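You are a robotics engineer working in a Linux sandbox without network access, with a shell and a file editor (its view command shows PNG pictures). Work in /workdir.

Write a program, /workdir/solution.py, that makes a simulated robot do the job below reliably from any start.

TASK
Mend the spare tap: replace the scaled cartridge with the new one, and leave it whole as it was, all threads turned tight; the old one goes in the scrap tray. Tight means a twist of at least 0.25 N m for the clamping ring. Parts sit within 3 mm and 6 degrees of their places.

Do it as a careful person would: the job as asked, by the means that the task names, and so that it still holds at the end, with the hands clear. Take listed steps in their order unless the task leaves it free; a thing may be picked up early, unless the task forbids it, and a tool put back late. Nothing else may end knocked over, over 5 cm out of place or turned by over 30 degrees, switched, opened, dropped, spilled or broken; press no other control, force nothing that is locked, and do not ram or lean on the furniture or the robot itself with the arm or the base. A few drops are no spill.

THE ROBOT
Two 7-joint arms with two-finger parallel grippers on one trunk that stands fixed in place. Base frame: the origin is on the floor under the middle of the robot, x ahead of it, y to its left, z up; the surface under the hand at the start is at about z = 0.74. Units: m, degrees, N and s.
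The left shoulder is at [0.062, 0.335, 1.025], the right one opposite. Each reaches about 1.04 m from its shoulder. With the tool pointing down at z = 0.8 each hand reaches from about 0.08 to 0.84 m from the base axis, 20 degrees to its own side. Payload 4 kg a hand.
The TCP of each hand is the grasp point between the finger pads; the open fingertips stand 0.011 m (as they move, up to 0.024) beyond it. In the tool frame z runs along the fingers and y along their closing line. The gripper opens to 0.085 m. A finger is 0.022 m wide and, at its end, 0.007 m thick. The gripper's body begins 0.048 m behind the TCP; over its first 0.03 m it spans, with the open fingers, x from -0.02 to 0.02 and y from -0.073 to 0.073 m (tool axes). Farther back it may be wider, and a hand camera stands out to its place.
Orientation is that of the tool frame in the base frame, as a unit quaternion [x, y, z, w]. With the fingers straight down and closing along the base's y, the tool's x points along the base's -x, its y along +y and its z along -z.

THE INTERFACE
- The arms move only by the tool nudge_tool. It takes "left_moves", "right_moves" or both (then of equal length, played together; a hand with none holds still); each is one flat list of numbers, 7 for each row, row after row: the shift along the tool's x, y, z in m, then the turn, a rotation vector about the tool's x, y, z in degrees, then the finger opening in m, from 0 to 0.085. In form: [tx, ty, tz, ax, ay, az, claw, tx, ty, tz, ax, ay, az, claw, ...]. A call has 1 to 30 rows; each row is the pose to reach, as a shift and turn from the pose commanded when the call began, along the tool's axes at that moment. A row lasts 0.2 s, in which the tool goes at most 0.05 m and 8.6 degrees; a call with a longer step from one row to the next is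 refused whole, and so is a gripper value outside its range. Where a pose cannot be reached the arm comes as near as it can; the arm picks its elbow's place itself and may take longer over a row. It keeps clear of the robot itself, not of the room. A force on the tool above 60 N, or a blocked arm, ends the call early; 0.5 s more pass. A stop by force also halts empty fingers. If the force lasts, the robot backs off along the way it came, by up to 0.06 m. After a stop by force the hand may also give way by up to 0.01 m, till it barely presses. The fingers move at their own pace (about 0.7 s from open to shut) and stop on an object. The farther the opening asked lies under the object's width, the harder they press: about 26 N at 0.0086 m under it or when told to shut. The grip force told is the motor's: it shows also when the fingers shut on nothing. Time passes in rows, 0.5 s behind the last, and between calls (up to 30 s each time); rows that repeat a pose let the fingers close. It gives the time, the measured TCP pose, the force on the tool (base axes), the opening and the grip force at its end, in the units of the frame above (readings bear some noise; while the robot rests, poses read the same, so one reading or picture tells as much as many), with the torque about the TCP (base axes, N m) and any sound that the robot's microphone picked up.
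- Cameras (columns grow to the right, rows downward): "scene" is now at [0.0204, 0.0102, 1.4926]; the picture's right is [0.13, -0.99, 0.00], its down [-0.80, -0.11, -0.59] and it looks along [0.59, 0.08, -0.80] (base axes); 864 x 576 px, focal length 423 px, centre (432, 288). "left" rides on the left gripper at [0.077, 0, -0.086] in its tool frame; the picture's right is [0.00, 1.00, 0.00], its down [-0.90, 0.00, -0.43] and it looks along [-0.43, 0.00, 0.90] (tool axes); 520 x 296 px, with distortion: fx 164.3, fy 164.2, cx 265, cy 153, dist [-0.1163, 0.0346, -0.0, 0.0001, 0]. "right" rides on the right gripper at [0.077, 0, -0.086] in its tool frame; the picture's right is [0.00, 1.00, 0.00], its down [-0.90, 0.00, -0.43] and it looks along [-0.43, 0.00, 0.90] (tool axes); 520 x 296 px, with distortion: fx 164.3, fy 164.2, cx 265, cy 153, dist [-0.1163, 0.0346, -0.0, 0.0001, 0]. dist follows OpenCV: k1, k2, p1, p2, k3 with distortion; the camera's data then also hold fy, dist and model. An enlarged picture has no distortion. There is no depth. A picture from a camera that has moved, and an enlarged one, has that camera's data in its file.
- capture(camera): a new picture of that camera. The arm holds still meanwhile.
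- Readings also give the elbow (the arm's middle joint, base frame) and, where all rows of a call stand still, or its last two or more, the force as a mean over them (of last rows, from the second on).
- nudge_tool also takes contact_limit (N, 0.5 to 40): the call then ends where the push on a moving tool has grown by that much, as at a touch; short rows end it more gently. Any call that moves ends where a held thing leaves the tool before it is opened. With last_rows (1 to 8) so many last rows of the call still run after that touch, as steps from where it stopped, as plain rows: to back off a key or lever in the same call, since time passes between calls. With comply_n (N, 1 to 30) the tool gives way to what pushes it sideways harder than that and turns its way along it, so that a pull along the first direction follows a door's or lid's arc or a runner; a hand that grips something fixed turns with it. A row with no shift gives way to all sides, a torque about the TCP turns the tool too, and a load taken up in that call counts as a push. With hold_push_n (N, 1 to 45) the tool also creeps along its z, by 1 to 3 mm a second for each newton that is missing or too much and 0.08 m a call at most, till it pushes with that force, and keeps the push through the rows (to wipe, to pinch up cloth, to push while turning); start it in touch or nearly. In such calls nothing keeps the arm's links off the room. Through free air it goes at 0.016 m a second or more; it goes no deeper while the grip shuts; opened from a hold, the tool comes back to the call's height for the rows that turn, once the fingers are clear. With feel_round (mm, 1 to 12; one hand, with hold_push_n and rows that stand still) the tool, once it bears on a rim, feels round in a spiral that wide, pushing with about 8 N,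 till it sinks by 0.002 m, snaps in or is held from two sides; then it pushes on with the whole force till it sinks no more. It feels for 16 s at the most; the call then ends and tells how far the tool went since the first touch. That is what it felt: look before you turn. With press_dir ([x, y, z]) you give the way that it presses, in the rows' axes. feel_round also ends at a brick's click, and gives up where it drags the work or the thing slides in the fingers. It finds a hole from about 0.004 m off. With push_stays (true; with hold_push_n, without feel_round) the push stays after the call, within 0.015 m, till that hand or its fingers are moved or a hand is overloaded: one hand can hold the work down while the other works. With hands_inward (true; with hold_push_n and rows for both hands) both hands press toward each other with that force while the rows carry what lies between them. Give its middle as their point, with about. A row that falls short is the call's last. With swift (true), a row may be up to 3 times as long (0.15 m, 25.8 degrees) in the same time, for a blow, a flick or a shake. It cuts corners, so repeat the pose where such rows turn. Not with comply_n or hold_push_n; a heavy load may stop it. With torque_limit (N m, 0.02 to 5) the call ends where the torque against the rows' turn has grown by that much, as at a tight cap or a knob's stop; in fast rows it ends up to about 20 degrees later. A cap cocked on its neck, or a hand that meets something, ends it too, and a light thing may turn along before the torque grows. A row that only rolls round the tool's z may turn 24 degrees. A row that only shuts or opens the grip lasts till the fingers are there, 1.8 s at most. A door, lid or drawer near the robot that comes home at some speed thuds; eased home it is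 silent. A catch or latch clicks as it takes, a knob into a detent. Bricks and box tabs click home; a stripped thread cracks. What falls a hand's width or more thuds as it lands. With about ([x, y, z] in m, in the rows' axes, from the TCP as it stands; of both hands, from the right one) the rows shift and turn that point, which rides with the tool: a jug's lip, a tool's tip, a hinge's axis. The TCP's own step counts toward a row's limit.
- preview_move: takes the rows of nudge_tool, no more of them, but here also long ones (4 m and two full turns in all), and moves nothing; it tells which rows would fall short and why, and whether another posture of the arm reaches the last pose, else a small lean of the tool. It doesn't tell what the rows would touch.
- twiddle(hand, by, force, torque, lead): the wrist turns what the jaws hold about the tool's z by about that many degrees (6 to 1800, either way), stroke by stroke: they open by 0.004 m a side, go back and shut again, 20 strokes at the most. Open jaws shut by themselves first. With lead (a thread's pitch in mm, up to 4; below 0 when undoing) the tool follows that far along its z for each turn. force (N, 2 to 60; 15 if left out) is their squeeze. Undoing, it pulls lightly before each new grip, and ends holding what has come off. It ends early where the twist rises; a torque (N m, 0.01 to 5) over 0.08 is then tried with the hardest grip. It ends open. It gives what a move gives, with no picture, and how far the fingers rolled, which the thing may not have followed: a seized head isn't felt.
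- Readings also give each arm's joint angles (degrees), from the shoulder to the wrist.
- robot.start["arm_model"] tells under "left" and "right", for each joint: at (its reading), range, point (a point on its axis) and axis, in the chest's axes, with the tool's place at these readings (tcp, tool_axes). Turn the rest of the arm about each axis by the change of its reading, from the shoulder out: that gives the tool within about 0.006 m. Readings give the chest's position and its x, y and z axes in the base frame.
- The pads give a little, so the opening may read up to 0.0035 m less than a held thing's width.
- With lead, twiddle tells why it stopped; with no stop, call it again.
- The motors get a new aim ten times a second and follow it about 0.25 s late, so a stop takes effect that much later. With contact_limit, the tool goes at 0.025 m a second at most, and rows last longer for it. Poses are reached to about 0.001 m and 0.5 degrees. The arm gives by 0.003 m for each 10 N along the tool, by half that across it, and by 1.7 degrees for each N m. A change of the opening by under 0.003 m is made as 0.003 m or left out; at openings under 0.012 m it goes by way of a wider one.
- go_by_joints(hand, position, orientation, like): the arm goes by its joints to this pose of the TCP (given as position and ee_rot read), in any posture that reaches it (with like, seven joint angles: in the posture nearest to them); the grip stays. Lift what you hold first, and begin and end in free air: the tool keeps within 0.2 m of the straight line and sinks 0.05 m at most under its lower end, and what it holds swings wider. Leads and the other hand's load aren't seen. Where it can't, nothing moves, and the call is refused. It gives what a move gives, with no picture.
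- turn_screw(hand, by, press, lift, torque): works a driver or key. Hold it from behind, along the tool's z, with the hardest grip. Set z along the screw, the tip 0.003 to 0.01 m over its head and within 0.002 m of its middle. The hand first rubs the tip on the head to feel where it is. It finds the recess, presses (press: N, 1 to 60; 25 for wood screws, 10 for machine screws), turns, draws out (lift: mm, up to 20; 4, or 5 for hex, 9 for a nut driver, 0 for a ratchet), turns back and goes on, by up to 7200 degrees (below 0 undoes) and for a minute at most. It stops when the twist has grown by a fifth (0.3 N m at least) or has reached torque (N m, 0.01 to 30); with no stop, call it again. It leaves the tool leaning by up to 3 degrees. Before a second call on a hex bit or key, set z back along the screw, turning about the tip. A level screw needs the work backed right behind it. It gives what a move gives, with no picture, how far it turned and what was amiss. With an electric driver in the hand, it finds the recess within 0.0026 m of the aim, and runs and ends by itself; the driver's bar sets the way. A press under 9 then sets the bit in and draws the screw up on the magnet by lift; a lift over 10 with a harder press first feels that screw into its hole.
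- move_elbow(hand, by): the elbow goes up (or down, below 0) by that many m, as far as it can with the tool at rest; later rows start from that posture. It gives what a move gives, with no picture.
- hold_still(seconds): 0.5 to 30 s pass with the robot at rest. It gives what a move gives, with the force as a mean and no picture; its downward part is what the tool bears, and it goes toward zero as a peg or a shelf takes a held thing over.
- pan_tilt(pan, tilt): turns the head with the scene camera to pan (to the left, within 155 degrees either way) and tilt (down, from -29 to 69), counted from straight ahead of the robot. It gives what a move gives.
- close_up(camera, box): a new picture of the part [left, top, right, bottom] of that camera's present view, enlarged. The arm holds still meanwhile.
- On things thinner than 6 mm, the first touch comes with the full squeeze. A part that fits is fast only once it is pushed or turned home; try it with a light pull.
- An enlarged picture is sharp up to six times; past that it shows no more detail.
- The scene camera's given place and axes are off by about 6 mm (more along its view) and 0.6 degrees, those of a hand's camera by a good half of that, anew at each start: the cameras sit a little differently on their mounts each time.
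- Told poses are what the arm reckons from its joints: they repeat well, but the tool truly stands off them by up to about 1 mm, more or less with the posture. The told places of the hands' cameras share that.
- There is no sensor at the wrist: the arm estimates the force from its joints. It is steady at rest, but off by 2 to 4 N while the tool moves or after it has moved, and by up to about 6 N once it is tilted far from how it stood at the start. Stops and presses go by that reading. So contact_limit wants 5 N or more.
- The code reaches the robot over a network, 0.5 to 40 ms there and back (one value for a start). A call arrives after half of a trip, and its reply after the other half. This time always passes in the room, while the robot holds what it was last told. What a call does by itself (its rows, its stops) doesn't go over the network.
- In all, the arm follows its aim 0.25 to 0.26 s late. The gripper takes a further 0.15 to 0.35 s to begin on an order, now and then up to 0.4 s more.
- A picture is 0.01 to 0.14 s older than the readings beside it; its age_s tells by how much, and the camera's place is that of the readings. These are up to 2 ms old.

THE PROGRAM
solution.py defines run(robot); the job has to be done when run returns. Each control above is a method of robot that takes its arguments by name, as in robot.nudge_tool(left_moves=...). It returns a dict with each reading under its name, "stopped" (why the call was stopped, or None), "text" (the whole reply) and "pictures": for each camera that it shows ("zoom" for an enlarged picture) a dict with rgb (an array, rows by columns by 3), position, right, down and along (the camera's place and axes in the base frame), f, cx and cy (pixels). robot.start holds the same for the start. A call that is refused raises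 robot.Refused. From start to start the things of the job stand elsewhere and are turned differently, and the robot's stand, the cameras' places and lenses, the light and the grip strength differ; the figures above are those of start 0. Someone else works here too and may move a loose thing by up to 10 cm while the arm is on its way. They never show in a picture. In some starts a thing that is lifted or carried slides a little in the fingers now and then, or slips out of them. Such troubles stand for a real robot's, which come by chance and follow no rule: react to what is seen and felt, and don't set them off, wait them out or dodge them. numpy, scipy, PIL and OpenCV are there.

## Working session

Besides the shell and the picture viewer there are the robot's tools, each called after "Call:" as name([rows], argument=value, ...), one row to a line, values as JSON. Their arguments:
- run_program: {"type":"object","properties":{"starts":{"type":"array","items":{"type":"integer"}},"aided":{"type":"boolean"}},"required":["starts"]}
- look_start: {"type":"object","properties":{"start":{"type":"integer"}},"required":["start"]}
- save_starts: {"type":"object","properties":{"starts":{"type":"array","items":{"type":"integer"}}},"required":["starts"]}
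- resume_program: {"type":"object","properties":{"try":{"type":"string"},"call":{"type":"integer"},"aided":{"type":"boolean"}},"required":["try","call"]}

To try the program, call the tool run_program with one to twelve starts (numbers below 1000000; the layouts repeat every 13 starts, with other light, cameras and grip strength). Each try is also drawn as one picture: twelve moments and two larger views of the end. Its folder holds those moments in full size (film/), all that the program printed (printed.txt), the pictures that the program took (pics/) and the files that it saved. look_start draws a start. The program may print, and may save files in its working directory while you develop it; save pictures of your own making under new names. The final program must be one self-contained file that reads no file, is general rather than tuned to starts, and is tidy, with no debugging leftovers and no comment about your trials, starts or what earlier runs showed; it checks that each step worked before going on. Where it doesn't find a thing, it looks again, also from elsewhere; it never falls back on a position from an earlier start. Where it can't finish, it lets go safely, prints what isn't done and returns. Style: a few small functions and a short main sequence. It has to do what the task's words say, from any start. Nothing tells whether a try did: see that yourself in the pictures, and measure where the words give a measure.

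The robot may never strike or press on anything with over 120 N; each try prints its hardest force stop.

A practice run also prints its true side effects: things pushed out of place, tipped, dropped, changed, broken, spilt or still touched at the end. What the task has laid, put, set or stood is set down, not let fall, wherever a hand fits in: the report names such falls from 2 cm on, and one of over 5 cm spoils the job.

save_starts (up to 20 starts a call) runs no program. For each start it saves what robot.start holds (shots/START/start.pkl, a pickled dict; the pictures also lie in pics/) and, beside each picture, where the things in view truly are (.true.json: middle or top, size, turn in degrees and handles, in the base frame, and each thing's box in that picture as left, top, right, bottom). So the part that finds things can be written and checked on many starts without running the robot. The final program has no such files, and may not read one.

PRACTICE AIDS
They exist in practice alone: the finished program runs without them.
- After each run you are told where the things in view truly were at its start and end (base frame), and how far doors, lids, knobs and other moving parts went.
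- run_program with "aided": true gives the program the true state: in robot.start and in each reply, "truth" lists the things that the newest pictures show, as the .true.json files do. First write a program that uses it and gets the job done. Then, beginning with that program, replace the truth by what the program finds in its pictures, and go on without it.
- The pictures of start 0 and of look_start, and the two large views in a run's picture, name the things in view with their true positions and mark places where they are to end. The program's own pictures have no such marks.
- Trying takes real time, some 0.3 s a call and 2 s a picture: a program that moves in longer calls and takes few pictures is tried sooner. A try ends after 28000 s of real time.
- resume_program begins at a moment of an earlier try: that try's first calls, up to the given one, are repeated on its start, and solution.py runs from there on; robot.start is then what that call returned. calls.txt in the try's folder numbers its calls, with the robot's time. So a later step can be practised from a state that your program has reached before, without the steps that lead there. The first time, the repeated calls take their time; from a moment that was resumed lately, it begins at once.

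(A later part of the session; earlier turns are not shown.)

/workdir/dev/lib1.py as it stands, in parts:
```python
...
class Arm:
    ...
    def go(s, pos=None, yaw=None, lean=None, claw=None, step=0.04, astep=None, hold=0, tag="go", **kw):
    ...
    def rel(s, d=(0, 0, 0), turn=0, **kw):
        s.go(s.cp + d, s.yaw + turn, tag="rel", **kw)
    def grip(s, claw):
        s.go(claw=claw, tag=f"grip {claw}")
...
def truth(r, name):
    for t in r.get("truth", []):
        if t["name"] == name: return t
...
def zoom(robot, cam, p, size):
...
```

```bash
cd /workdir; d=$(ls -d runs/* | tail -1); cut -c1-250 $d/printed.txt | grep -v -E "truth (mixer|domed)"; tail -3 $d/calls.txt
```

```text
[start] t=325.2 p=[0.5941 0.1095 0.8925] yaw=180.3 l=[ 0.2 -0.2] F=[ 1.7 -3.5  4.3] T=[0.12 0.24 0.24] w=0.0471 g=42.5 q7=-6.1 
[grip 0.058] t=326.7 p=[0.5941 0.1095 0.8925] yaw=180.2 l=[ 0.2 -0.1] F=[ 0.1 -1.  -0.9] T=[0.03 0.15 0.21] w=0.0585 g=0.0 q7=-6.1 
   truth new cartridge [0.593, 0.109, 0.875] [0.035, 0.038, 0.071] 0.0 0 [0.84, 0.911]
   truth clamping ring [0.593, 0.11, 0.877] [0.047, 0.047, 0.015] 23.0 0 [0.87, 0.885]
[go] t=327.4 p=[0.5889 0.1133 0.8884] yaw=180.2 l=[0.1 0.3] F=[ 1.9 -1.9 -0.2] T=[0.32 0.32 0.21] w=0.0585 g=0.1 q7=-5.5 
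[go] t=329.8 p=[0.589  0.113  0.8885] yaw=300.0 l=[0.  0.3] F=[ 2.3  1.2 -0.9] T=[-0.26  0.32  0.12] w=0.0585 g=0.0 q7=-107.7 
[grip 0.0] t=331.4 p=[0.5901 0.1146 0.8887] yaw=299.8 l=[0.1 0.2] F=[ 3.3  1.8 -1.3] T=[0.13 0.07 0.18] w=0.0475 g=42.8 q7=-107.4 
[rel] t=337.3 p=[0.5934 0.1076 0.8891] yaw=149.8 l=[ 0.2 -0.4] F=[10.7 -7.  -1.3] T=[0.07 0.05 0.26] w=0.0475 g=41.9 q7=27.3 
[rel] t=341.6 p=[0.5869 0.1113 0.8872] yaw=-0.3 l=[-0.2  0.5] F=[-1.8 -0.9 -0.1] T=[-0.04  0.17  0.22] w=0.0471 g=40.4 q7=159.5 
   truth new cartridge [0.59, 0.111, 0.875] [0.035, 0.038, 0.071] 0.0 0 [0.84, 0.911]
   truth clamping ring [0.59, 0.112, 0.876] [0.047, 0.047, 0.015] 111.0 0 [0.868, 0.884]
[grip 0.058] t=343.2 p=[0.5869 0.1112 0.8873] yaw=-0.3 l=[-0.2  0.5] F=[ 1.7  0.9 -0.5] T=[-0.15  0.24  0.2 ] w=0.0585 g=0.1 q7=159.4 
[go] t=343.9 p=[0.5868 0.1113 0.8872] yaw=-0.3 l=[-0.2  0.5] F=[ 1.7  0.8 -0.5] T=[-0.14  0.24  0.21] w=0.0585 g=0.0 q7=159.4 
[go] t=349.2 p=[0.5893 0.1138 0.8876] yaw=300.0 l=[0.1 0.4] F=[ 0.   0.7 -1.3] T=[-0.15  0.1   0.22] w=0.0585 g=0.1 q7=-105.4 
[grip 0.0] t=350.8 p=[0.5891 0.1132 0.8873] yaw=300.0 l=[0.1 0.4] F=[ 0.1  1.2 -1.6] T=[-0.16  0.08  0.21] w=0.0479 g=41.9 q7=-105.5 
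[rel] t=355.1 p=[0.5921 0.11   0.8864] yaw=149.7 l=[ 0.  -0.4] F=[ 9.9 -3.4 -2.9] T=[-0.09  0.12  0.16] w=0.0479 g=42.3 q7=31.3 
[rel] t=360.2 p=[0.5877 0.1114 0.8856] yaw=-0.5 l=[-0.2  0.5] F=[-1.1 -1.8 -0.6] T=[-0.03  0.32  0.35] w=0.0479 g=42.2 q7=163.9 
   truth new cartridge [0.59, 0.111, 0.875] [0.035, 0.038, 0.071] 0.0 0 [0.84, 0.911]
   truth clamping ring [0.59, 0.112, 0.875] [0.047, 0.047, 0.015] 171.0 0 [0.867, 0.882]
[grip 0.058] t=361.3 p=[0.589  0.1132 0.8867] yaw=-0.1 l=[-0.2  0.5] F=[ 0.5 -0.4 -1.3] T=[0.   0.12 0.17] w=0.0581 g=0.1 q7=163.7 
[go] t=362.1 p=[0.589  0.1133 0.8865] yaw=-0.1 l=[-0.2  0.5] F=[ 0.5 -0.3 -1.2] T=[-0.01  0.13  0.17] w=0.0581 g=0.0 q7=163.7 
[go] t=367.5 p=[0.5894 0.1137 0.8859] yaw=300.0 l=[0.  0.3] F=[ 0.   0.9 -1.1] T=[-0.15  0.14  0.28] w=0.0581 g=0.0 q7=-104.9 
[grip 0.0] t=369.3 p=[0.5891 0.1133 0.8862] yaw=300.0 l=[-0.1  0.2] F=[ 1.9  0.8 -1.4] T=[-0.23  0.63  0.24] w=0.0475 g=41.8 q7=-104.8 
[rel] t=373.6 p=[0.5913 0.1106 0.8856] yaw=149.6 l=[-0.  -0.1] F=[ 6.1 -2.5 -1.2] T=[-0.07 -0.14  0.31] w=0.0475 g=40.7 q7=33.1 
[rel] t=377.5 p=[0.5887 0.1108 0.8854] yaw=26.3 l=[-0.2  0.3] F=[ 0.9  0.5 -1.3] T=[-0.17  0.04 -0.15] w=0.0471 g=40.9 q7=141.1 ['stopped in row 17 (left hand): the torque grew by the amount asked; the commanded pose is ']
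   truth new cartridge [0.59, 0.111, 0.875] [0.035, 0.038, 0.071] 0.0 0 [0.84, 0.911]
   truth clamping ring [0.59, 0.112, 0.874] [0.047, 0.047, 0.015] -108.0 0 [0.866, 0.881]
[rel] t=378.7 p=[0.5887 0.1108 0.8853] yaw=26.6 l=[-0.2  0.3] F=[ 0.3  0.7 -1.5] T=[-0.6  -0.11  0.04] w=0.0471 g=40.6 q7=140.9 
[rel] t=379.8 p=[0.5888 0.1109 0.8853] yaw=26.1 l=[-0.1  0.4] F=[-0.8  0.8 -0.1] T=[-0.35 -0.04  0.84] w=0.0471 g=41.4 q7=141.3 
[rel] t=380.9 p=[0.5889 0.1109 0.8853] yaw=25.3 l=[-0.1  0.3] F=[ 0.  -0.5  0.3] T=[0.3  0.24 1.05] w=0.0471 g=40.8 q7=142.0 
[rel] t=382.0 p=[0.5889 0.111  0.8853] yaw=24.3 l=[0.1 0.2] F=[ 0.9 -0.6 -0.8] T=[0.48 0.32 0.76] w=0.0471 g=41.0 q7=142.7 
[grip 0.058] t=383.1 p=[0.589  0.1109 0.8855] yaw=23.3 l=[0.1 0.2] F=[-0.1  0.4 -1. ] T=[-0.11  0.    0.29] w=0.0585 g=0.1 q7=143.6 
[go] t=384.4 p=[0.589  0.111  0.8853] yaw=23.3 l=[0.1 0.2] F=[ 0.   0.3 -1.1] T=[-0.09  0.02  0.29] w=0.0585 g=0.1 q7=143.6 
   truth new cartridge [0.59, 0.111, 0.875] [0.035, 0.038, 0.071] 0.0 0 [0.84, 0.911]
   truth clamping ring [0.59, 0.112, 0.874] [0.047, 0.047, 0.015] -109.0 0 [0.866, 0.881]
243 384.4 s nudge_tool
244 384.4 s capture
245 384.4 s close_up
```

```bash
cd /workdir; cat > dev/step.py <<'EOF'
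WATCH = ["ring", "new", "shroud", "lever"]
def run(robot):
    L = Arm(robot, "left")
    L.go([*L.cp[:2], 0.96], lean=(0, 0), claw=0.075)
    r = robot.capture(camera="left")
    T = np.array(truth(r, "clamping ring")["centre"]) * [1, 1, 0]
    print(T)
    C = np.array([0.42, 0.15, 0])
    L.go(C + [0, 0, 0.96], 90)
    L.go(C + [0, 0, 0.80])
    L.go(C + [0, 0, 0.7635])
    L.grip(0.0)
    L.go(C + [0, 0, 0.95])
    L.go(T + [0, 0, 0.95])
    if L.width < 0.04: return
    L.go(T + [0, 0, 0.94])
    L.rel([0, 0, -0.06], step=0.003, contact_limit=6)
    zoom(robot, "left", T + [0, 0, 0.88], 0.08)
    for i in range(8):
        L.rel([0, 0, -0.001], hold=1)
        if "heard" in L.r["text"]: break
    L.rel([0, 0, -0.001], hold=1)
    zoom(robot, "left", T + [0, 0, 0.88], 0.08)
    L.go([*L.cp[:2], L.pos[2]])
    L.grip(0.075)
    L.go([*L.cp[:2], 0.96])
    zoom(robot, "left", T + [0, 0, 0.88], 0.08)
    C = np.array([0.421, 0.301, 0])
    L.go(C + [0, 0, 0.96], 90, (0, 0))
    L.go(C + [0, 0, 0.80])
    L.go(C + [0, 0, 0.7645])
    L.grip(0.0)
    L.go(C + [0, 0, 0.95])
    L.go(T + [0, 0, 0.95])
    if L.width < 0.04: return
    for dx, dy, yaw in [(0.003, 0, 0), (0.0015, 0, 0), (0, 0, 15), (0, 0, 7), (0, 0, 0)]:
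        print("---", dx, dy, yaw)
        L.go(T + [dx, dy, 0.942], 90 + yaw, (0, 0))
        L.rel([0, 0, -0.03], step=0.003, contact_limit=6)
        zoom(robot, "left", T + [0, 0, 0.9], 0.08)
        if dx or yaw: L.go([*L.cp[:2], 0.945])
    for i in range(8):
        L.rel([0, 0, -0.001], hold=1)
        if "heard" in L.r["text"]: break
    L.rel([0, 0, -0.001], hold=1)
    zoom(robot, "left", T + [0, 0, 0.9], 0.08)
    L.go([*L.cp[:2], L.pos[2]])
    L.grip(0.075)
    L.go([*L.cp[:2], 0.96])
    zoom(robot, "left", T + [0, 0, 0.88], 0.08)
EOF
cat dev/lib1.py dev/step.py > solution.py
```

```text
(no output)
```

Call:
resume_program(try="014_start10", call=243, aided=true)

```text
start 10: the program ran to its end; ended at 450 s after 74 calls; force stops 0; side effects: none; picture: runs/015_start10/film.png
truly, at the start (base frame, m): new cartridge middle [0.491, 0.001, 0.783], turned -35.0 degrees; domed shroud middle [0.593, 0.11, 0.878], turned 0.0 degrees; mixer lever middle [0.593, 0.077, 0.905], turned 0.0 degrees; tap scrap top [0.558, 0.28, 0.752], turned -90.0 degrees
truly, at the end (base frame, m): domed shroud middle [0.59, 0.112, 0.879], turned 0.0 degrees; mixer lever middle [0.591, 0.079, 0.906], turned 0.0 degrees; scaled cartridge middle [0.556, 0.281, 0.787], turned 0.0 degrees; tap scrap top [0.556, 0.281, 0.752], turned -90.0 degrees; spare tap middle [0.59, 0.078, 0.812], turned 0.0 degrees; red work board middle [0.611, 0.086, 0.744], turned -90.0 degrees; scrap tray middle [0.556, 0.281, 0.76], turned -90.0 degrees; spare tap leaflet middle [0.898, 0.16, 0.873], turned -90.0 degrees
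35, 0.038, 0.071] 0.0 0 [0.84, 0.911]
   truth clamping ring [0.59, 0.112, 0.874] [0.047, 0.047, 0.015] -109.0 0 [0.866, 0.881]
   truth domed shroud [0.59, 0.112, 0.879] [0.053, 0.053, 0.027] 0.0 0 [0.865, 0.892]
   truth mixer lever [0.591, 0.079, 0.906] [0.044, 0.11, 0.026] 0.0 0 [0.893, 0.919]
[rel] t=439.4 p=[0.5906 0.1118 0.9181] yaw=89.8 l=[0.2 0.2] F=[-0.7  1.6  3. ] T=[-0.16  0.11  0.28] w=0.0441 g=42.1 q7=81.8 
[rel] t=440.3 p=[0.5906 0.1119 0.9181] yaw=89.8 l=[0.1 0.1] F=[-0.8  1.5  4.4] T=[-0.16  0.13  0.26] w=0.0441 g=42.1 q7=81.8 
[rel] t=441.2 p=[0.5906 0.1119 0.9181] yaw=89.8 l=[0. 0.] F=[-1.1  1.7  6. ] T=[-0.15  0.14  0.27] w=0.0441 g=42.4 q7=81.8 
[rel] t=442.1 p=[0.5906 0.1119 0.918 ] yaw=89.8 l=[0. 0.] F=[-1.5  1.8  7.4] T=[-0.15  0.16  0.27] w=0.0441 g=41.6 q7=81.8 
[rel] t=443.0 p=[0.5906 0.1118 0.918 ] yaw=89.8 l=[0. 0.] F=[-1.9  2.   8.9] T=[-0.14  0.17  0.26] w=0.0441 g=42.4 q7=81.8 
[rel] t=443.9 p=[0.5906 0.1118 0.918 ] yaw=89.8 l=[0. 0.] F=[-2.3  2.2 10.4] T=[-0.15  0.2   0.25] w=0.0441 g=42.5 q7=81.9 
[rel] t=444.9 p=[0.5906 0.1118 0.918 ] yaw=89.8 l=[-0.  -0.2] F=[-2.8  2.4 11.9] T=[-0.14  0.2   0.25] w=0.0441 g=42.6 q7=81.9 
[rel] t=445.8 p=[0.5906 0.1118 0.9179] yaw=89.8 l=[-0.  -0.2] F=[-3.1  2.5 13.5] T=[-0.14  0.23  0.26] w=0.0441 g=42.3 q7=81.9 
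[rel] t=446.7 p=[0.5907 0.1118 0.9179] yaw=89.8 l=[-0.  -0.2] F=[-3.6  2.7 14.9] T=[-0.13  0.21  0.25] w=0.0441 g=42.5 q7=81.9 
   truth new cartridge [0.59, 0.111, 0.875] [0.035, 0.038, 0.071] 0.0 0 [0.84, 0.911]
   truth clamping ring [0.59, 0.112, 0.874] [0.047, 0.047, 0.015] -109.0 0 [0.866, 0.881]
   truth domed shroud [0.59, 0.112, 0.879] [0.053, 0.053, 0.027] 0.0 0 [0.865, 0.892]
   truth mixer lever [0.591, 0.079, 0.906] [0.044, 0.11, 0.026] 0.0 0 [0.893, 0.919]
[go] t=447.4 p=[0.5906 0.1118 0.9181] yaw=89.8 l=[0.1 0.1] F=[-0.1  1.3  1.7] T=[-0.16  0.12  0.27] w=0.0441 g=42.6 q7=81.7 
[grip 0.075] t=448.7 p=[0.5906 0.1118 0.9181] yaw=89.8 l=[0.1 0.1] F=[0.3 0.7 0.4] T=[-0.15  0.14  0.27] w=0.0752 g=0.1 q7=81.7 
[go] t=449.6 p=[0.5908 0.1122 0.9598] yaw=89.8 l=[0.1 0.1] F=[ 1.2 -1.3 -1.4] T=[0.21 0.27 0.17] w=0.0752 g=0.0 q7=80.3 
   truth new cartridge [0.59, 0.111, 0.875] [0.035, 0.038, 0.071] 0.0 0 [0.84, 0.911]
   truth clamping ring [0.59, 0.112, 0.874] [0.047, 0.047, 0.015] -109.0 0 [0.866, 0.881]
   truth domed shroud [0.59, 0.112, 0.879] [0.053, 0.053, 0.027] 0.0 0 [0.865, 0.892]
   truth mixer lever [0.591, 0.079, 0.906] [0.044, 0.11, 0.026] 0.0 0 [0.893, 0.919]
```

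```bash
cd /workdir; d=$(ls -d runs/* | tail -1); cut -c1-200 $d/printed.txt | grep -v -E "truth (new|clamp)" | awk '!(/truth/ && seen[$0]++)'; tail -3 $d/calls.txt
```

```text
[go] t=385.3 p=[0.589  0.1116 0.9598] yaw=23.3 l=[-0.   0.2] F=[-0.6 -0.4 -2.1] T=[0.09 0.14 0.18] w=0.0756 g=0.0 q7=142.7 
[0.59  0.112 0.   ]
[go] t=388.0 p=[0.4198 0.1504 0.9592] yaw=89.9 l=[0.  0.2] F=[1.7 0.2 0.4] T=[-0.05  0.27  0.16] w=0.0756 g=0.1 q7=77.4 
[go] t=389.3 p=[0.4189 0.1499 0.7997] yaw=89.9 l=[0.  0.3] F=[0.5 0.4 0.2] T=[-0.07  0.11  0.18] w=0.0756 g=0.0 q7=89.8 
[go] t=390.0 p=[0.42   0.1499 0.7636] yaw=89.9 l=[-0.1  0.1] F=[-0.6 -0.7 -0.5] T=[ 0.04 -0.05  0.37] w=0.0756 g=0.1 q7=92.4 
[grip 0.0] t=391.6 p=[0.4197 0.1499 0.7637] yaw=90.0 l=[-0.1  0.1] F=[-0.5 -0.4 -0.6] T=[ 0.02 -0.05  0.29] w=0.0528 g=43.0 q7=92.4 
[go] t=393.1 p=[0.4195 0.1507 0.9502] yaw=90.0 l=[-0.1  0.2] F=[ 0.9 -0.4 -1.1] T=[0.08 0.15 0.24] w=0.0528 g=42.5 q7=78.7 
[go] t=394.7 p=[0.5903 0.1132 0.949 ] yaw=90.0 l=[-0.1  0.2] F=[-0.8  2.3 -1. ] T=[-0.41  0.06  0.29] w=0.0528 g=42.3 q7=82.7 
[go] t=395.4 p=[0.5905 0.1124 0.9401] yaw=90.0 l=[-0.1  0.1] F=[0.6 2.7 0.7] T=[-0.46  0.21  0.23] w=0.0528 g=42.8 q7=82.9 
[rel] t=400.0 p=[0.5903 0.112  0.889 ] yaw=89.9 l=[-0.1  0.1] F=[1.2 1.2 1.5] T=[-0.23  0.25  0.27] w=0.0528 g=42.6 q7=84.5 ['stopped in row 21 (left hand): the force on the tool changed by as much as
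   truth domed shroud [0.59, 0.112, 0.879] [0.053, 0.053, 0.027] 0.0 0 [0.865, 0.892]
   truth mixer lever [0.421, 0.268, 0.753] [0.044, 0.11, 0.026] 0.0 0 [0.74, 0.766]
[rel] t=401.0 p=[0.5903 0.1121 0.8889] yaw=90.0 l=[-0.1  0.1] F=[1.1 1.5 3. ] T=[-0.23  0.27  0.28] w=0.0528 g=42.3 q7=84.5 
[rel] t=401.9 p=[0.5901 0.1121 0.8889] yaw=90.0 l=[-0.1  0.1] F=[2.2 1.5 4.4] T=[-0.22  0.27  0.27] w=0.0528 g=42.8 q7=84.5 
[rel] t=402.8 p=[0.5902 0.1121 0.8889] yaw=89.9 l=[-0.1  0.1] F=[0.4 1.8 6.3] T=[-0.21  0.3   0.27] w=0.0528 g=42.8 q7=84.5 
[rel] t=403.7 p=[0.5903 0.112  0.8889] yaw=89.9 l=[-0.2  0.2] F=[-0.3  2.   7.8] T=[-0.21  0.3   0.28] w=0.0528 g=42.5 q7=84.5 
[rel] t=404.6 p=[0.5903 0.112  0.8888] yaw=90.0 l=[-0.2 -0.1] F=[0.9 2.1 9. ] T=[-0.2   0.28  0.27] w=0.0528 g=42.6 q7=84.5 
[rel] t=405.5 p=[0.5904 0.1119 0.8888] yaw=89.9 l=[-0.2  0. ] F=[-1.1  2.5 10.9] T=[-0.21  0.34  0.27] w=0.0528 g=42.9 q7=84.5 
[rel] t=406.4 p=[0.5903 0.1119 0.8888] yaw=90.0 l=[-0.2 -0.1] F=[ 0.1  2.5 12.1] T=[-0.2   0.33  0.27] w=0.0528 g=42.7 q7=84.5 
[rel] t=407.3 p=[0.5903 0.1119 0.8888] yaw=90.0 l=[-0.2 -0.1] F=[-0.3  2.6 13.6] T=[-0.19  0.34  0.27] w=0.0528 g=42.7 q7=84.5 
[rel] t=408.2 p=[0.5903 0.1119 0.8887] yaw=90.0 l=[-0.2 -0.1] F=[-0.8  2.8 15.1] T=[-0.19  0.34  0.28] w=0.0528 g=42.3 q7=84.5 
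   truth domed shroud [0.591, 0.112, 0.879] [0.053, 0.053, 0.027] 0.0 0 [0.865, 0.892]
[go] t=409.0 p=[0.5894 0.1121 0.889 ] yaw=90.0 l=[-0.1  0.1] F=[2.4 1.2 1.9] T=[-0.18  0.31  0.28] w=0.0528 g=42.7 q7=84.3 
[grip 0.075] t=410.1 p=[0.5893 0.1121 0.889 ] yaw=90.0 l=[-0.1  0.1] F=[1.7 0.8 0.7] T=[-0.16  0.31  0.28] w=0.0752 g=0.1 q7=84.3 
[go] t=411.0 p=[0.59   0.1125 0.9599] yaw=90.0 l=[-0.1  0.1] F=[ 0.2  0.9 -1. ] T=[-0.27 -0.02  0.13] w=0.0752 g=0.0 q7=81.8 
[go] t=412.9 p=[0.4199 0.3009 0.9595] yaw=89.9 l=[-0.2 -0.1] F=[1.  1.6 1. ] T=[-0.24  0.29  0.16] w=0.0752 g=0.1 q7=97.8 
[go] t=414.3 p=[0.4198 0.3007 0.799 ] yaw=90.0 l=[0.  0.3] F=[ 0.4 -1.7 -0.1] T=[0.12 0.07 0.19] w=0.0752 g=0.0 q7=114.4 
[go] t=415.0 p=[0.4207 0.3006 0.7644] yaw=89.8 l=[-0.1  0.2] F=[1.1 0.1 1.3] T=[-0.1   0.21  0.27] w=0.0752 g=0.1 q7=117.8 
[grip 0.0] t=416.8 p=[0.4199 0.3008 0.7646] yaw=90.0 l=[0. 0.] F=[1.4 0.1 0.5] T=[-0.08  0.32  0.25] w=0.0441 g=42.5 q7=117.9 
[go] t=418.3 p=[0.42   0.301  0.9499] yaw=90.0 l=[0.  0.2] F=[-0.3  1.9 -2.9] T=[-0.45  0.03  0.29] w=0.0441 g=42.1 q7=98.4 
[go] t=420.9 p=[0.589  0.1128 0.9501] yaw=90.0 l=[0. 0.] F=[ 0.7 -0.3 -1.6] T=[-0.02  0.04  0.18] w=0.0441 g=42.3 q7=82.9 
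--- 0.003 0 0
[go] t=421.6 p=[0.5929 0.1138 0.9419] yaw=90.0 l=[0. 0.] F=[-0.7  0.3  0.1] T=[-0.09 -0.08  0.34] w=0.0441 g=42.1 q7=83.1 
[rel] t=423.5 p=[0.5911 0.1126 0.932 ] yaw=89.8 l=[-0.2  0.3] F=[-1.4 -1.   0.1] T=[0.03 0.23 0.14] w=0.0441 g=42.6 q7=83.3 ['stopped in row 7 (left hand): the force on the tool changed by as much as 
   truth mixer lever [0.592, 0.079, 0.92] [0.044, 0.11, 0.026] 0.0 0 [0.907, 0.933]
[go] t=425.0 p=[0.5926 0.1123 0.9444] yaw=89.8 l=[-0.2  0.3] F=[ 0.9  1.1 -1.8] T=[-0.19  0.25  0.25] w=0.0441 g=42.4 q7=82.8 
--- 0.0015 0 0
[go] t=425.7 p=[0.5926 0.1121 0.9407] yaw=90.2 l=[ 0.  -0.3] F=[ 1.1  0.6 -0.2] T=[-0.19  0.22  0.31] w=0.0441 g=41.6 q7=82.5 
[rel] t=427.3 p=[0.5915 0.1119 0.9333] yaw=90.3 l=[ 0.  -0.2] F=[-2.3 -0.1 -0.7] T=[-0.02  0.09  0.15] w=0.0441 g=42.5 q7=82.3 ['stopped in row 5 (left hand): the force on the tool changed by as much 
   truth mixer lever [0.592, 0.079, 0.921] [0.044, 0.11, 0.026] 1.0 0 [0.908, 0.934]
[go] t=428.0 p=[0.5928 0.1119 0.9451] yaw=90.4 l=[ 0.  -0.3] F=[-0.6 -0.1 -2.5] T=[ 0.04 -0.03  0.24] w=0.0441 g=42.6 q7=82.0 
--- 0 0 15
[go] t=428.9 p=[0.5912 0.112  0.9419] yaw=104.7 l=[ 0.2 -0.1] F=[-0.5 -1.8 -0.6] T=[0.26 0.09 0.22] w=0.0441 g=42.2 q7=68.8 
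[rel] t=430.7 p=[0.5904 0.1119 0.9328] yaw=104.5 l=[ 0.2 -0.1] F=[-0.7 -0.4  0.6] T=[0.19 0.11 0.22] w=0.0441 g=42.1 q7=69.0 ['stopped in row 6 (left hand): the force on the tool changed by as much as
   truth mixer lever [0.599, 0.08, 0.921] [0.044, 0.11, 0.026] 15.0 0 [0.908, 0.934]
[go] t=431.4 p=[0.5911 0.1122 0.9448] yaw=104.5 l=[ 0.2 -0.1] F=[ 0.  -1.8 -2.3] T=[0.26 0.07 0.11] w=0.0441 g=41.9 q7=68.6 
--- 0 0 7
[go] t=432.1 p=[0.5909 0.1124 0.9422] yaw=97.4 l=[-0.3 -0.2] F=[ 0.8 -1.7 -0.7] T=[0.03 0.25 0.21] w=0.0441 g=42.5 q7=75.4 
[rel] t=433.9 p=[0.59   0.1123 0.9312] yaw=97.4 l=[-0.3 -0.2] F=[-0.3 -0.4 -0.2] T=[0.2  0.2  0.25] w=0.0441 g=42.3 q7=75.5 ['stopped in row 6 (left hand): the force on the tool changed by as much as 
   truth mixer lever [0.595, 0.08, 0.92] [0.044, 0.11, 0.026] 8.0 0 [0.906, 0.933]
[go] t=434.9 p=[0.5907 0.1118 0.9461] yaw=97.4 l=[-0.   0.2] F=[ 0.3 -0.7 -2.1] T=[0.14 0.19 0.21] w=0.0441 g=42.1 q7=74.7 
--- 0 0 0
[go] t=435.6 p=[0.591  0.1115 0.9421] yaw=90.2 l=[0.2 0.1] F=[ 0.1 -1.  -1.4] T=[0.15 0.15 0.26] w=0.0441 g=42.8 q7=81.0 
[rel] t=438.4 p=[0.5906 0.1121 0.9182] yaw=89.8 l=[0.1 0.1] F=[0.  0.7 1. ] T=[-0.17  0.12  0.27] w=0.0441 g=42.3 q7=81.8 ['stopped in row 11 (left hand): the force on the tool changed by as much as w
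   truth mixer lever [0.591, 0.079, 0.906] [0.044, 0.11, 0.026] 0.0 0 [0.893, 0.919]
[rel] t=439.4 p=[0.5906 0.1118 0.9181] yaw=89.8 l=[0.2 0.2] F=[-0.7  1.6  3. ] T=[-0.16  0.11  0.28] w=0.0441 g=42.1 q7=81.8 
[rel] t=440.3 p=[0.5906 0.1119 0.9181] yaw=89.8 l=[0.1 0.1] F=[-0.8  1.5  4.4] T=[-0.16  0.13  0.26] w=0.0441 g=42.1 q7=81.8 
[rel] t=441.2 p=[0.5906 0.1119 0.9181] yaw=89.8 l=[0. 0.] F=[-1.1  1.7  6. ] T=[-0.15  0.14  0.27] w=0.0441 g=42.4 q7=81.8 
[rel] t=442.1 p=[0.5906 0.1119 0.918 ] yaw=89.8 l=[0. 0.] F=[-1.5  1.8  7.4] T=[-0.15  0.16  0.27] w=0.0441 g=41.6 q7=81.8 
[rel] t=443.0 p=[0.5906 0.1118 0.918 ] yaw=89.8 l=[0. 0.] F=[-1.9  2.   8.9] T=[-0.14  0.17  0.26] w=0.0441 g=42.4 q7=81.8 
[rel] t=443.9 p=[0.5906 0.1118 0.918 ] yaw=89.8 l=[0. 0.] F=[-2.3  2.2 10.4] T=[-0.15  0.2   0.25] w=0.0441 g=42.5 q7=81.9 
[rel] t=444.9 p=[0.5906 0.1118 0.918 ] yaw=89.8 l=[-0.  -0.2] F=[-2.8  2.4 11.9] T=[-0.14  0.2   0.25] w=0.0441 g=42.6 q7=81.9 
[rel] t=445.8 p=[0.5906 0.1118 0.9179] yaw=89.8 l=[-0.  -0.2] F=[-3.1  2.5 13.5] T=[-0.14  0.23  0.26] w=0.0441 g=42.3 q7=81.9 
[rel] t=446.7 p=[0.5907 0.1118 0.9179] yaw=89.8 l=[-0.  -0.2] F=[-3.6  2.7 14.9] T=[-0.13  0.21  0.25] w=0.0441 g=42.5 q7=81.9 
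[go] t=447.4 p=[0.5906 0.1118 0.9181] yaw=89.8 l=[0.1 0.1] F=[-0.1  1.3  1.7] T=[-0.16  0.12  0.27] w=0.0441 g=42.6 q7=81.7 
[grip 0.075] t=448.7 p=[0.5906 0.1118 0.9181] yaw=89.8 l=[0.1 0.1] F=[0.3 0.7 0.4] T=[-0.15  0.14  0.27] w=0.0752 g=0.1 q7=81.7 
[go] t=449.6 p=[0.5908 0.1122 0.9598] yaw=89.8 l=[0.1 0.1] F=[ 1.2 -1.3 -1.4] T=[0.21 0.27 0.17] w=0.0752 g=0.0 q7=80.3 
315 449.6 s nudge_tool
316 449.6 s capture
317 449.7 s close_up
```

```bash
cd /workdir; grep -E " (408.2|400.0) s" runs/015_start10/calls.txt; cat > dev/step.py <<'EOF'
WATCH = ["shroud", "lever"]
def press(L, T):
    for f in (18, 22, 26, 30, 35, 40):
        L.go(hold=5, hold_push_n=f, tag=f"push {f}")
        if "heard" in L.r["text"]: break
    zoom(L.robot, "left", T + [0, 0, 0.88], 0.08)
def run(robot):
    L = Arm(robot, "left")
    T = np.array([0.5903, 0.112, 0])
    press(L, T)
    L.grip(0.075)
    L.go([*L.cp[:2], 0.96])
    zoom(robot, "left", T + [0, 0, 0.88], 0.08)
    C = np.array([0.421, 0.301, 0])
    L.go(C + [0, 0, 0.96], 90, (0, 0))
    L.go(C + [0, 0, 0.80])
    L.go(C + [0, 0, 0.7645])
    L.grip(0.0)
    L.go(C + [0, 0, 0.95])
    L.go(T + [0, 0, 0.95])
    if L.width < 0.04: return
    L.go(T + [0.0025, 0.001, 0.942], 90, (0, 0))
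    L.rel([0, 0, -0.03], step=0.003, contact_limit=6)
    zoom(robot, "left", T + [0, 0, 0.9], 0.08)
    L.go(hold=2, hold_push_n=10, feel_round=4)
    print(L.r["text"])
    zoom(robot, "left", T + [0, 0, 0.9], 0.08)
    press(L, T)
    L.grip(0.075)
    L.go([*L.cp[:2], 0.96])
    zoom(robot, "left", T + [0, 0, 0.88], 0.08)
    zoom(robot, "scene", T + [0, 0, 0.88], 0.1)
EOF
cat dev/lib1.py dev/step.py > solution.py
```

```text
253 400.0 s nudge_tool
254 400.0 s capture
264 408.2 s nudge_tool
265 408.2 s capture
```

Call:
resume_program(try="015_start10", call=253, aided=true)

```text
start 10: the program ran to its end; ended at 429 s after 31 calls; force stops 0; side effects: none; picture: runs/016_start10/film.png
truly, at the start (base frame, m): new cartridge middle [0.491, 0.001, 0.783], turned -35.0 degrees; domed shroud middle [0.593, 0.11, 0.878], turned 0.0 degrees; mixer lever middle [0.593, 0.077, 0.905], turned 0.0 degrees; tap scrap top [0.558, 0.28, 0.752], turned -90.0 degrees
truly, at the end (base frame, m): domed shroud middle [0.59, 0.112, 0.878], turned 0.0 degrees; mixer lever middle [0.59, 0.079, 0.905], turned 0.0 degrees; scaled cartridge middle [0.556, 0.281, 0.787], turned 0.0 degrees; tap scrap top [0.556, 0.281, 0.752], turned -90.0 degrees; spare tap middle [0.59, 0.078, 0.812], turned 0.0 degrees; red work board middle [0.611, 0.086, 0.744], turned -90.0 degrees; scrap tray middle [0.556, 0.281, 0.76], turned -90.0 degrees; spare tap leaflet middle [0.898, 0.16, 0.873], turned -90.0 degrees
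0.27 0.27] w=0.0441 g=41.5 q7=83.6 ['the left tool went since the first touch: [-0.0007, 0.0006, -0.0131]', 'stopped in row 3 (left hand): it sank and bears again, or is held from two sides; the comm']
time: 422.2
left_position: [0.5903, 0.1131, 0.9152]
left_ee_rot: [-0.706, 0.708, -0.001, 0.001]
left_wrist_force: [0.9, -1.3, 1.7]
left_mean force: [-2.09, -0.53, 5.05]
left_wrist_torque: [0.08, 0.27, 0.27]
left_width: 0.0441
left_gripper_force: 41.5
left_joint angles: [38.3, 43.8, 32.1, 70.7, -22.7, 71.4, 83.6]
left_elbow: [0.294, 0.153, 1.3259]
right_position: [0.3996, -0.2996, 1.1006]
right_ee_rot: [0.001, 1.0, 0.0, 0.001]
right_wrist_force: [-0.8, -0.5, -0.9]
right_mean force: [-0.67, -0.75, -1.52]
right_wrist_torque: [0.12, -0.21, 0.07]
right_width: 0.0851
right_gripper_force: 0.1
right_joint angles: [15.2, 3.6, 11.1, 92.8, -0.7, 83.7, 175.9]
right_elbow: [0.088, -0.3279, 1.4449]
left joints allow a turn about the tool's z of: [140.0, -280.0]
the left tool went since the first touch: [-0.0007, 0.0006, -0.0131]
chest position: [-0.0001, -0.0001, 1.0249]
chest axes: [[1.0, 0.0, 0.0], [0.0, 1.0, 0.0], [0.0, 0.0, 1.0]]
head pan, tilt: [8.9, 51.2]
stopped in row 3 (left hand): it sank and bears again, or is held from two sides; the commanded pose is now the measured one
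   truth domed shroud [0.59, 0.112, 0.878] [0.053, 0.053, 0.027] 0.0 0 [0.864, 0.891]
   truth mixer lever [0.591, 0.079, 0.906] [0.044, 0.11, 0.026] 0.0 0 [0.893, 0.919]
[push 18] t=423.9 p=[0.5904 0.113  0.9149] yaw=89.9 l=[-0.2 -0.5] F=[-3.1  0.3 16.7] T=[0.1  0.35 0.26] w=0.0441 g=42.1 q7=83.7 
[push 22] t=425.6 p=[0.5899 0.113  0.9142] yaw=89.9 l=[-0.1 -0.1] F=[-6.   1.1 21.8] T=[0.17 0.62 0.26] w=0.0441 g=41.8 q7=83.6 ['heard: snap']
   truth domed shroud [0.59, 0.112, 0.878] [0.053, 0.053, 0.027] 0.0 0 [0.864, 0.891]
   truth mixer lever [0.59, 0.079, 0.905] [0.044, 0.11, 0.026] 0.0 0 [0.892, 0.918]
[grip 0.075] t=427.6 p=[0.5898 0.113  0.9143] yaw=89.9 l=[-0.1 -0.1] F=[ 1.3 -0.9  1.4] T=[0.06 0.26 0.21] w=0.0752 g=0.1 q7=83.5 
[go] t=428.7 p=[0.5906 0.113  0.947 ] yaw=89.9 l=[-0.1 -0.1] F=[-0.6 -0.7 -1.4] T=[-0.07  0.    0.21] w=0.0752 g=0.1 q7=82.3 
   truth domed shroud [0.59, 0.112, 0.878] [0.053, 0.053, 0.027] 0.0 0 [0.864, 0.891]
   truth mixer lever [0.59, 0.079, 0.905] [0.044, 0.11, 0.026] 0.0 0 [0.892, 0.918]
   truth domed shroud [0.59, 0.112, 0.878] [0.053, 0.053, 0.027] 0.0 0 [0.864, 0.891]
   truth mixer lever [0.59, 0.079, 0.905] [0.044, 0.11, 0.026] 0.0 0 [0.892, 0.918]
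```

```bash
cd /workdir; d=$(ls -d runs/* | tail -1); cut -c1-300 $d/printed.txt | grep -v -E "^(left_|right_|chest|head)" | awk '!(/truth/ && seen[$0]++)'; tail -3 $d/calls.txt
```

```text
[push 18] t=401.7 p=[0.5903 0.1121 0.8887] yaw=90.0 l=[-0.3 -0.2] F=[-1.6  3.1 17.6] T=[-0.19  0.35  0.27] w=0.0528 g=42.6 q7=84.6 
[push 22] t=403.4 p=[0.5898 0.1125 0.8877] yaw=90.0 l=[-0.3 -0.2] F=[-4.8  3.6 22.6] T=[-0.07  0.5   0.24] w=0.0528 g=42.8 q7=84.6 ['heard: snap']
   truth domed shroud [0.59, 0.112, 0.878] [0.053, 0.053, 0.027] 0.0 0 [0.864, 0.891]
   truth mixer lever [0.421, 0.268, 0.753] [0.044, 0.11, 0.026] 0.0 0 [0.74, 0.766]
[grip 0.075] t=405.2 p=[0.5906 0.1125 0.8873] yaw=90.0 l=[-0.3  0. ] F=[ 1.2  1.3 -0.1] T=[-0.22  0.26  0.17] w=0.0752 g=0.0 q7=84.4 
[go] t=406.9 p=[0.5898 0.1118 0.9457] yaw=90.0 l=[-0.3  0. ] F=[ 0.4  0.6 -2. ] T=[-0.12  0.18  0.11] w=0.0752 g=0.1 q7=82.2 
[go] t=409.6 p=[0.4209 0.3004 0.9478] yaw=89.8 l=[0.2 0.1] F=[ 0.8  0.2 -1.1] T=[-0.07  0.21  0.11] w=0.0752 g=0.1 q7=98.3 
[go] t=410.9 p=[0.4207 0.3021 0.7877] yaw=89.8 l=[0.3 0.3] F=[ 0.   0.8 -0.1] T=[-0.25  0.11  0.19] w=0.0752 g=0.1 q7=114.0 
[go] t=411.6 p=[0.4205 0.302  0.7542] yaw=89.8 l=[0.1 0.2] F=[-1.1  1.3  6.5] T=[-0.28  0.12  0.26] w=0.0756 g=2.3 q7=118.9 
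[grip 0.0] t=413.8 p=[0.4219 0.302  0.7617] yaw=90.2 l=[0. 0.] F=[-2.5  4.3 24.4] T=[-0.45  0.19  0.13] w=0.0441 g=42.9 q7=118.0 
[go] t=415.3 p=[0.4208 0.301  0.9377] yaw=90.2 l=[0.2 0.5] F=[ 0.5  0.6 -2.5] T=[-0.11  0.23  0.2 ] w=0.0441 g=42.1 q7=99.6 
[go] t=417.2 p=[0.5905 0.1111 0.9361] yaw=90.0 l=[0.3 0.5] F=[-1.4  0.8 -1.4] T=[-0.04 -0.07  0.21] w=0.0441 g=41.8 q7=82.9 
[go] t=418.1 p=[0.5914 0.1125 0.9295] yaw=90.0 l=[0.1 0.6] F=[-3.9 -0.4  3.3] T=[0.05 0.28 0.25] w=0.0441 g=42.0 q7=83.3 
[rel] t=419.3 p=[0.5908 0.1126 0.9285] yaw=89.8 l=[0.1 0.7] F=[-2.4 -0.3  1.8] T=[0.04 0.26 0.19] w=0.0441 g=42.2 q7=83.3 ['stopped in row 3 (left hand): the force on the tool changed by as much as was asked; the c']
   truth mixer lever [0.591, 0.079, 0.919] [0.044, 0.11, 0.026] 0.0 1 [0.906, 0.932]
[go] t=422.2 p=[0.5903 0.1131 0.9152] yaw=89.8 l=[-0.  -0.2] F=[ 0.9 -1.3  1.7] T=[0.08 0.27 0.27] w=0.0441 g=41.5 q7=83.6 ['the left tool went since the first touch: [-0.0007, 0.0006, -0.0131]', 'stopped in row 3 (left hand): it sank and bears again, or is held from two sides; the comm']
time: 422.2
left joints allow a turn about the tool's z of: [140.0, -280.0]
the left tool went since the first touch: [-0.0007, 0.0006, -0.0131]
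stopped in row 3 (left hand): it sank and bears again, or is held from two sides; the commanded pose is now the measured one
   truth mixer lever [0.591, 0.079, 0.906] [0.044, 0.11, 0.026] 0.0 0 [0.893, 0.919]
[push 18] t=423.9 p=[0.5904 0.113  0.9149] yaw=89.9 l=[-0.2 -0.5] F=[-3.1  0.3 16.7] T=[0.1  0.35 0.26] w=0.0441 g=42.1 q7=83.7 
[push 22] t=425.6 p=[0.5899 0.113  0.9142] yaw=89.9 l=[-0.1 -0.1] F=[-6.   1.1 21.8] T=[0.17 0.62 0.26] w=0.0441 g=41.8 q7=83.6 ['heard: snap']
   truth mixer lever [0.59, 0.079, 0.905] [0.044, 0.11, 0.026] 0.0 0 [0.892, 0.918]
[grip 0.075] t=427.6 p=[0.5898 0.113  0.9143] yaw=89.9 l=[-0.1 -0.1] F=[ 1.3 -0.9  1.4] T=[0.06 0.26 0.21] w=0.0752 g=0.1 q7=83.5 
[go] t=428.7 p=[0.5906 0.113  0.947 ] yaw=89.9 l=[-0.1 -0.1] F=[-0.6 -0.7 -1.4] T=[-0.07  0.    0.21] w=0.0752 g=0.1 q7=82.3 
282 428.7 s close_up
283 428.7 s capture
284 428.7 s close_up
```

```bash
cd /workdir; cat > /tmp/o.py <<'EOF'
import pickle, cv2, numpy as np
def ortho(p, z, x0=0.1, x1=1.15, y0=-0.85, y1=0.85, res=0.002):
    X, Y = np.meshgrid(np.arange(x1, x0, -res), np.arange(y1, y0, -res), indexing='ij')
    d = np.stack([X, Y, np.full_like(X, z)], -1) - p['position']
    u = p['cx'] + p['f'] * (d @ p['right']) / (d @ p['along']); v = p['cy'] + p['f'] * (d @ p['down']) / (d @ p['along'])
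    im = cv2.remap(p['rgb'][:, :, ::-1], u.astype('f4'), v.astype('f4'), cv2.INTER_LINEAR).copy()
    for x in np.arange(0.2, 1.15, 0.1): cv2.line(im, (0, int((x1-x)/res)), (2000, int((x1-x)/res)), (0,255,255), 1); cv2.putText(im, f"{x:.1f}", (2, int((x1-x)/res)), 0, 0.5, (255,255,255))
    for y in np.arange(-0.8, 0.85, 0.1): cv2.line(im, (int((y1-y)/res), 0), (int((y1-y)/res), 2000), (0,255,255), 1); cv2.putText(im, f"{y:.1f}", (int((y1-y)/res), 12), 0, 0.45, (255,255,255))
    return im
ims=[ortho(pickle.load(open(f'shots/{i}/start.pkl','rb'))['pictures']['scene'], 0.74) for i in (12, 10)]
cv2.imwrite('/tmp/a.png', np.hstack(ims))
EOF
python3 /tmp/o.py
```

```text
(no output)
```

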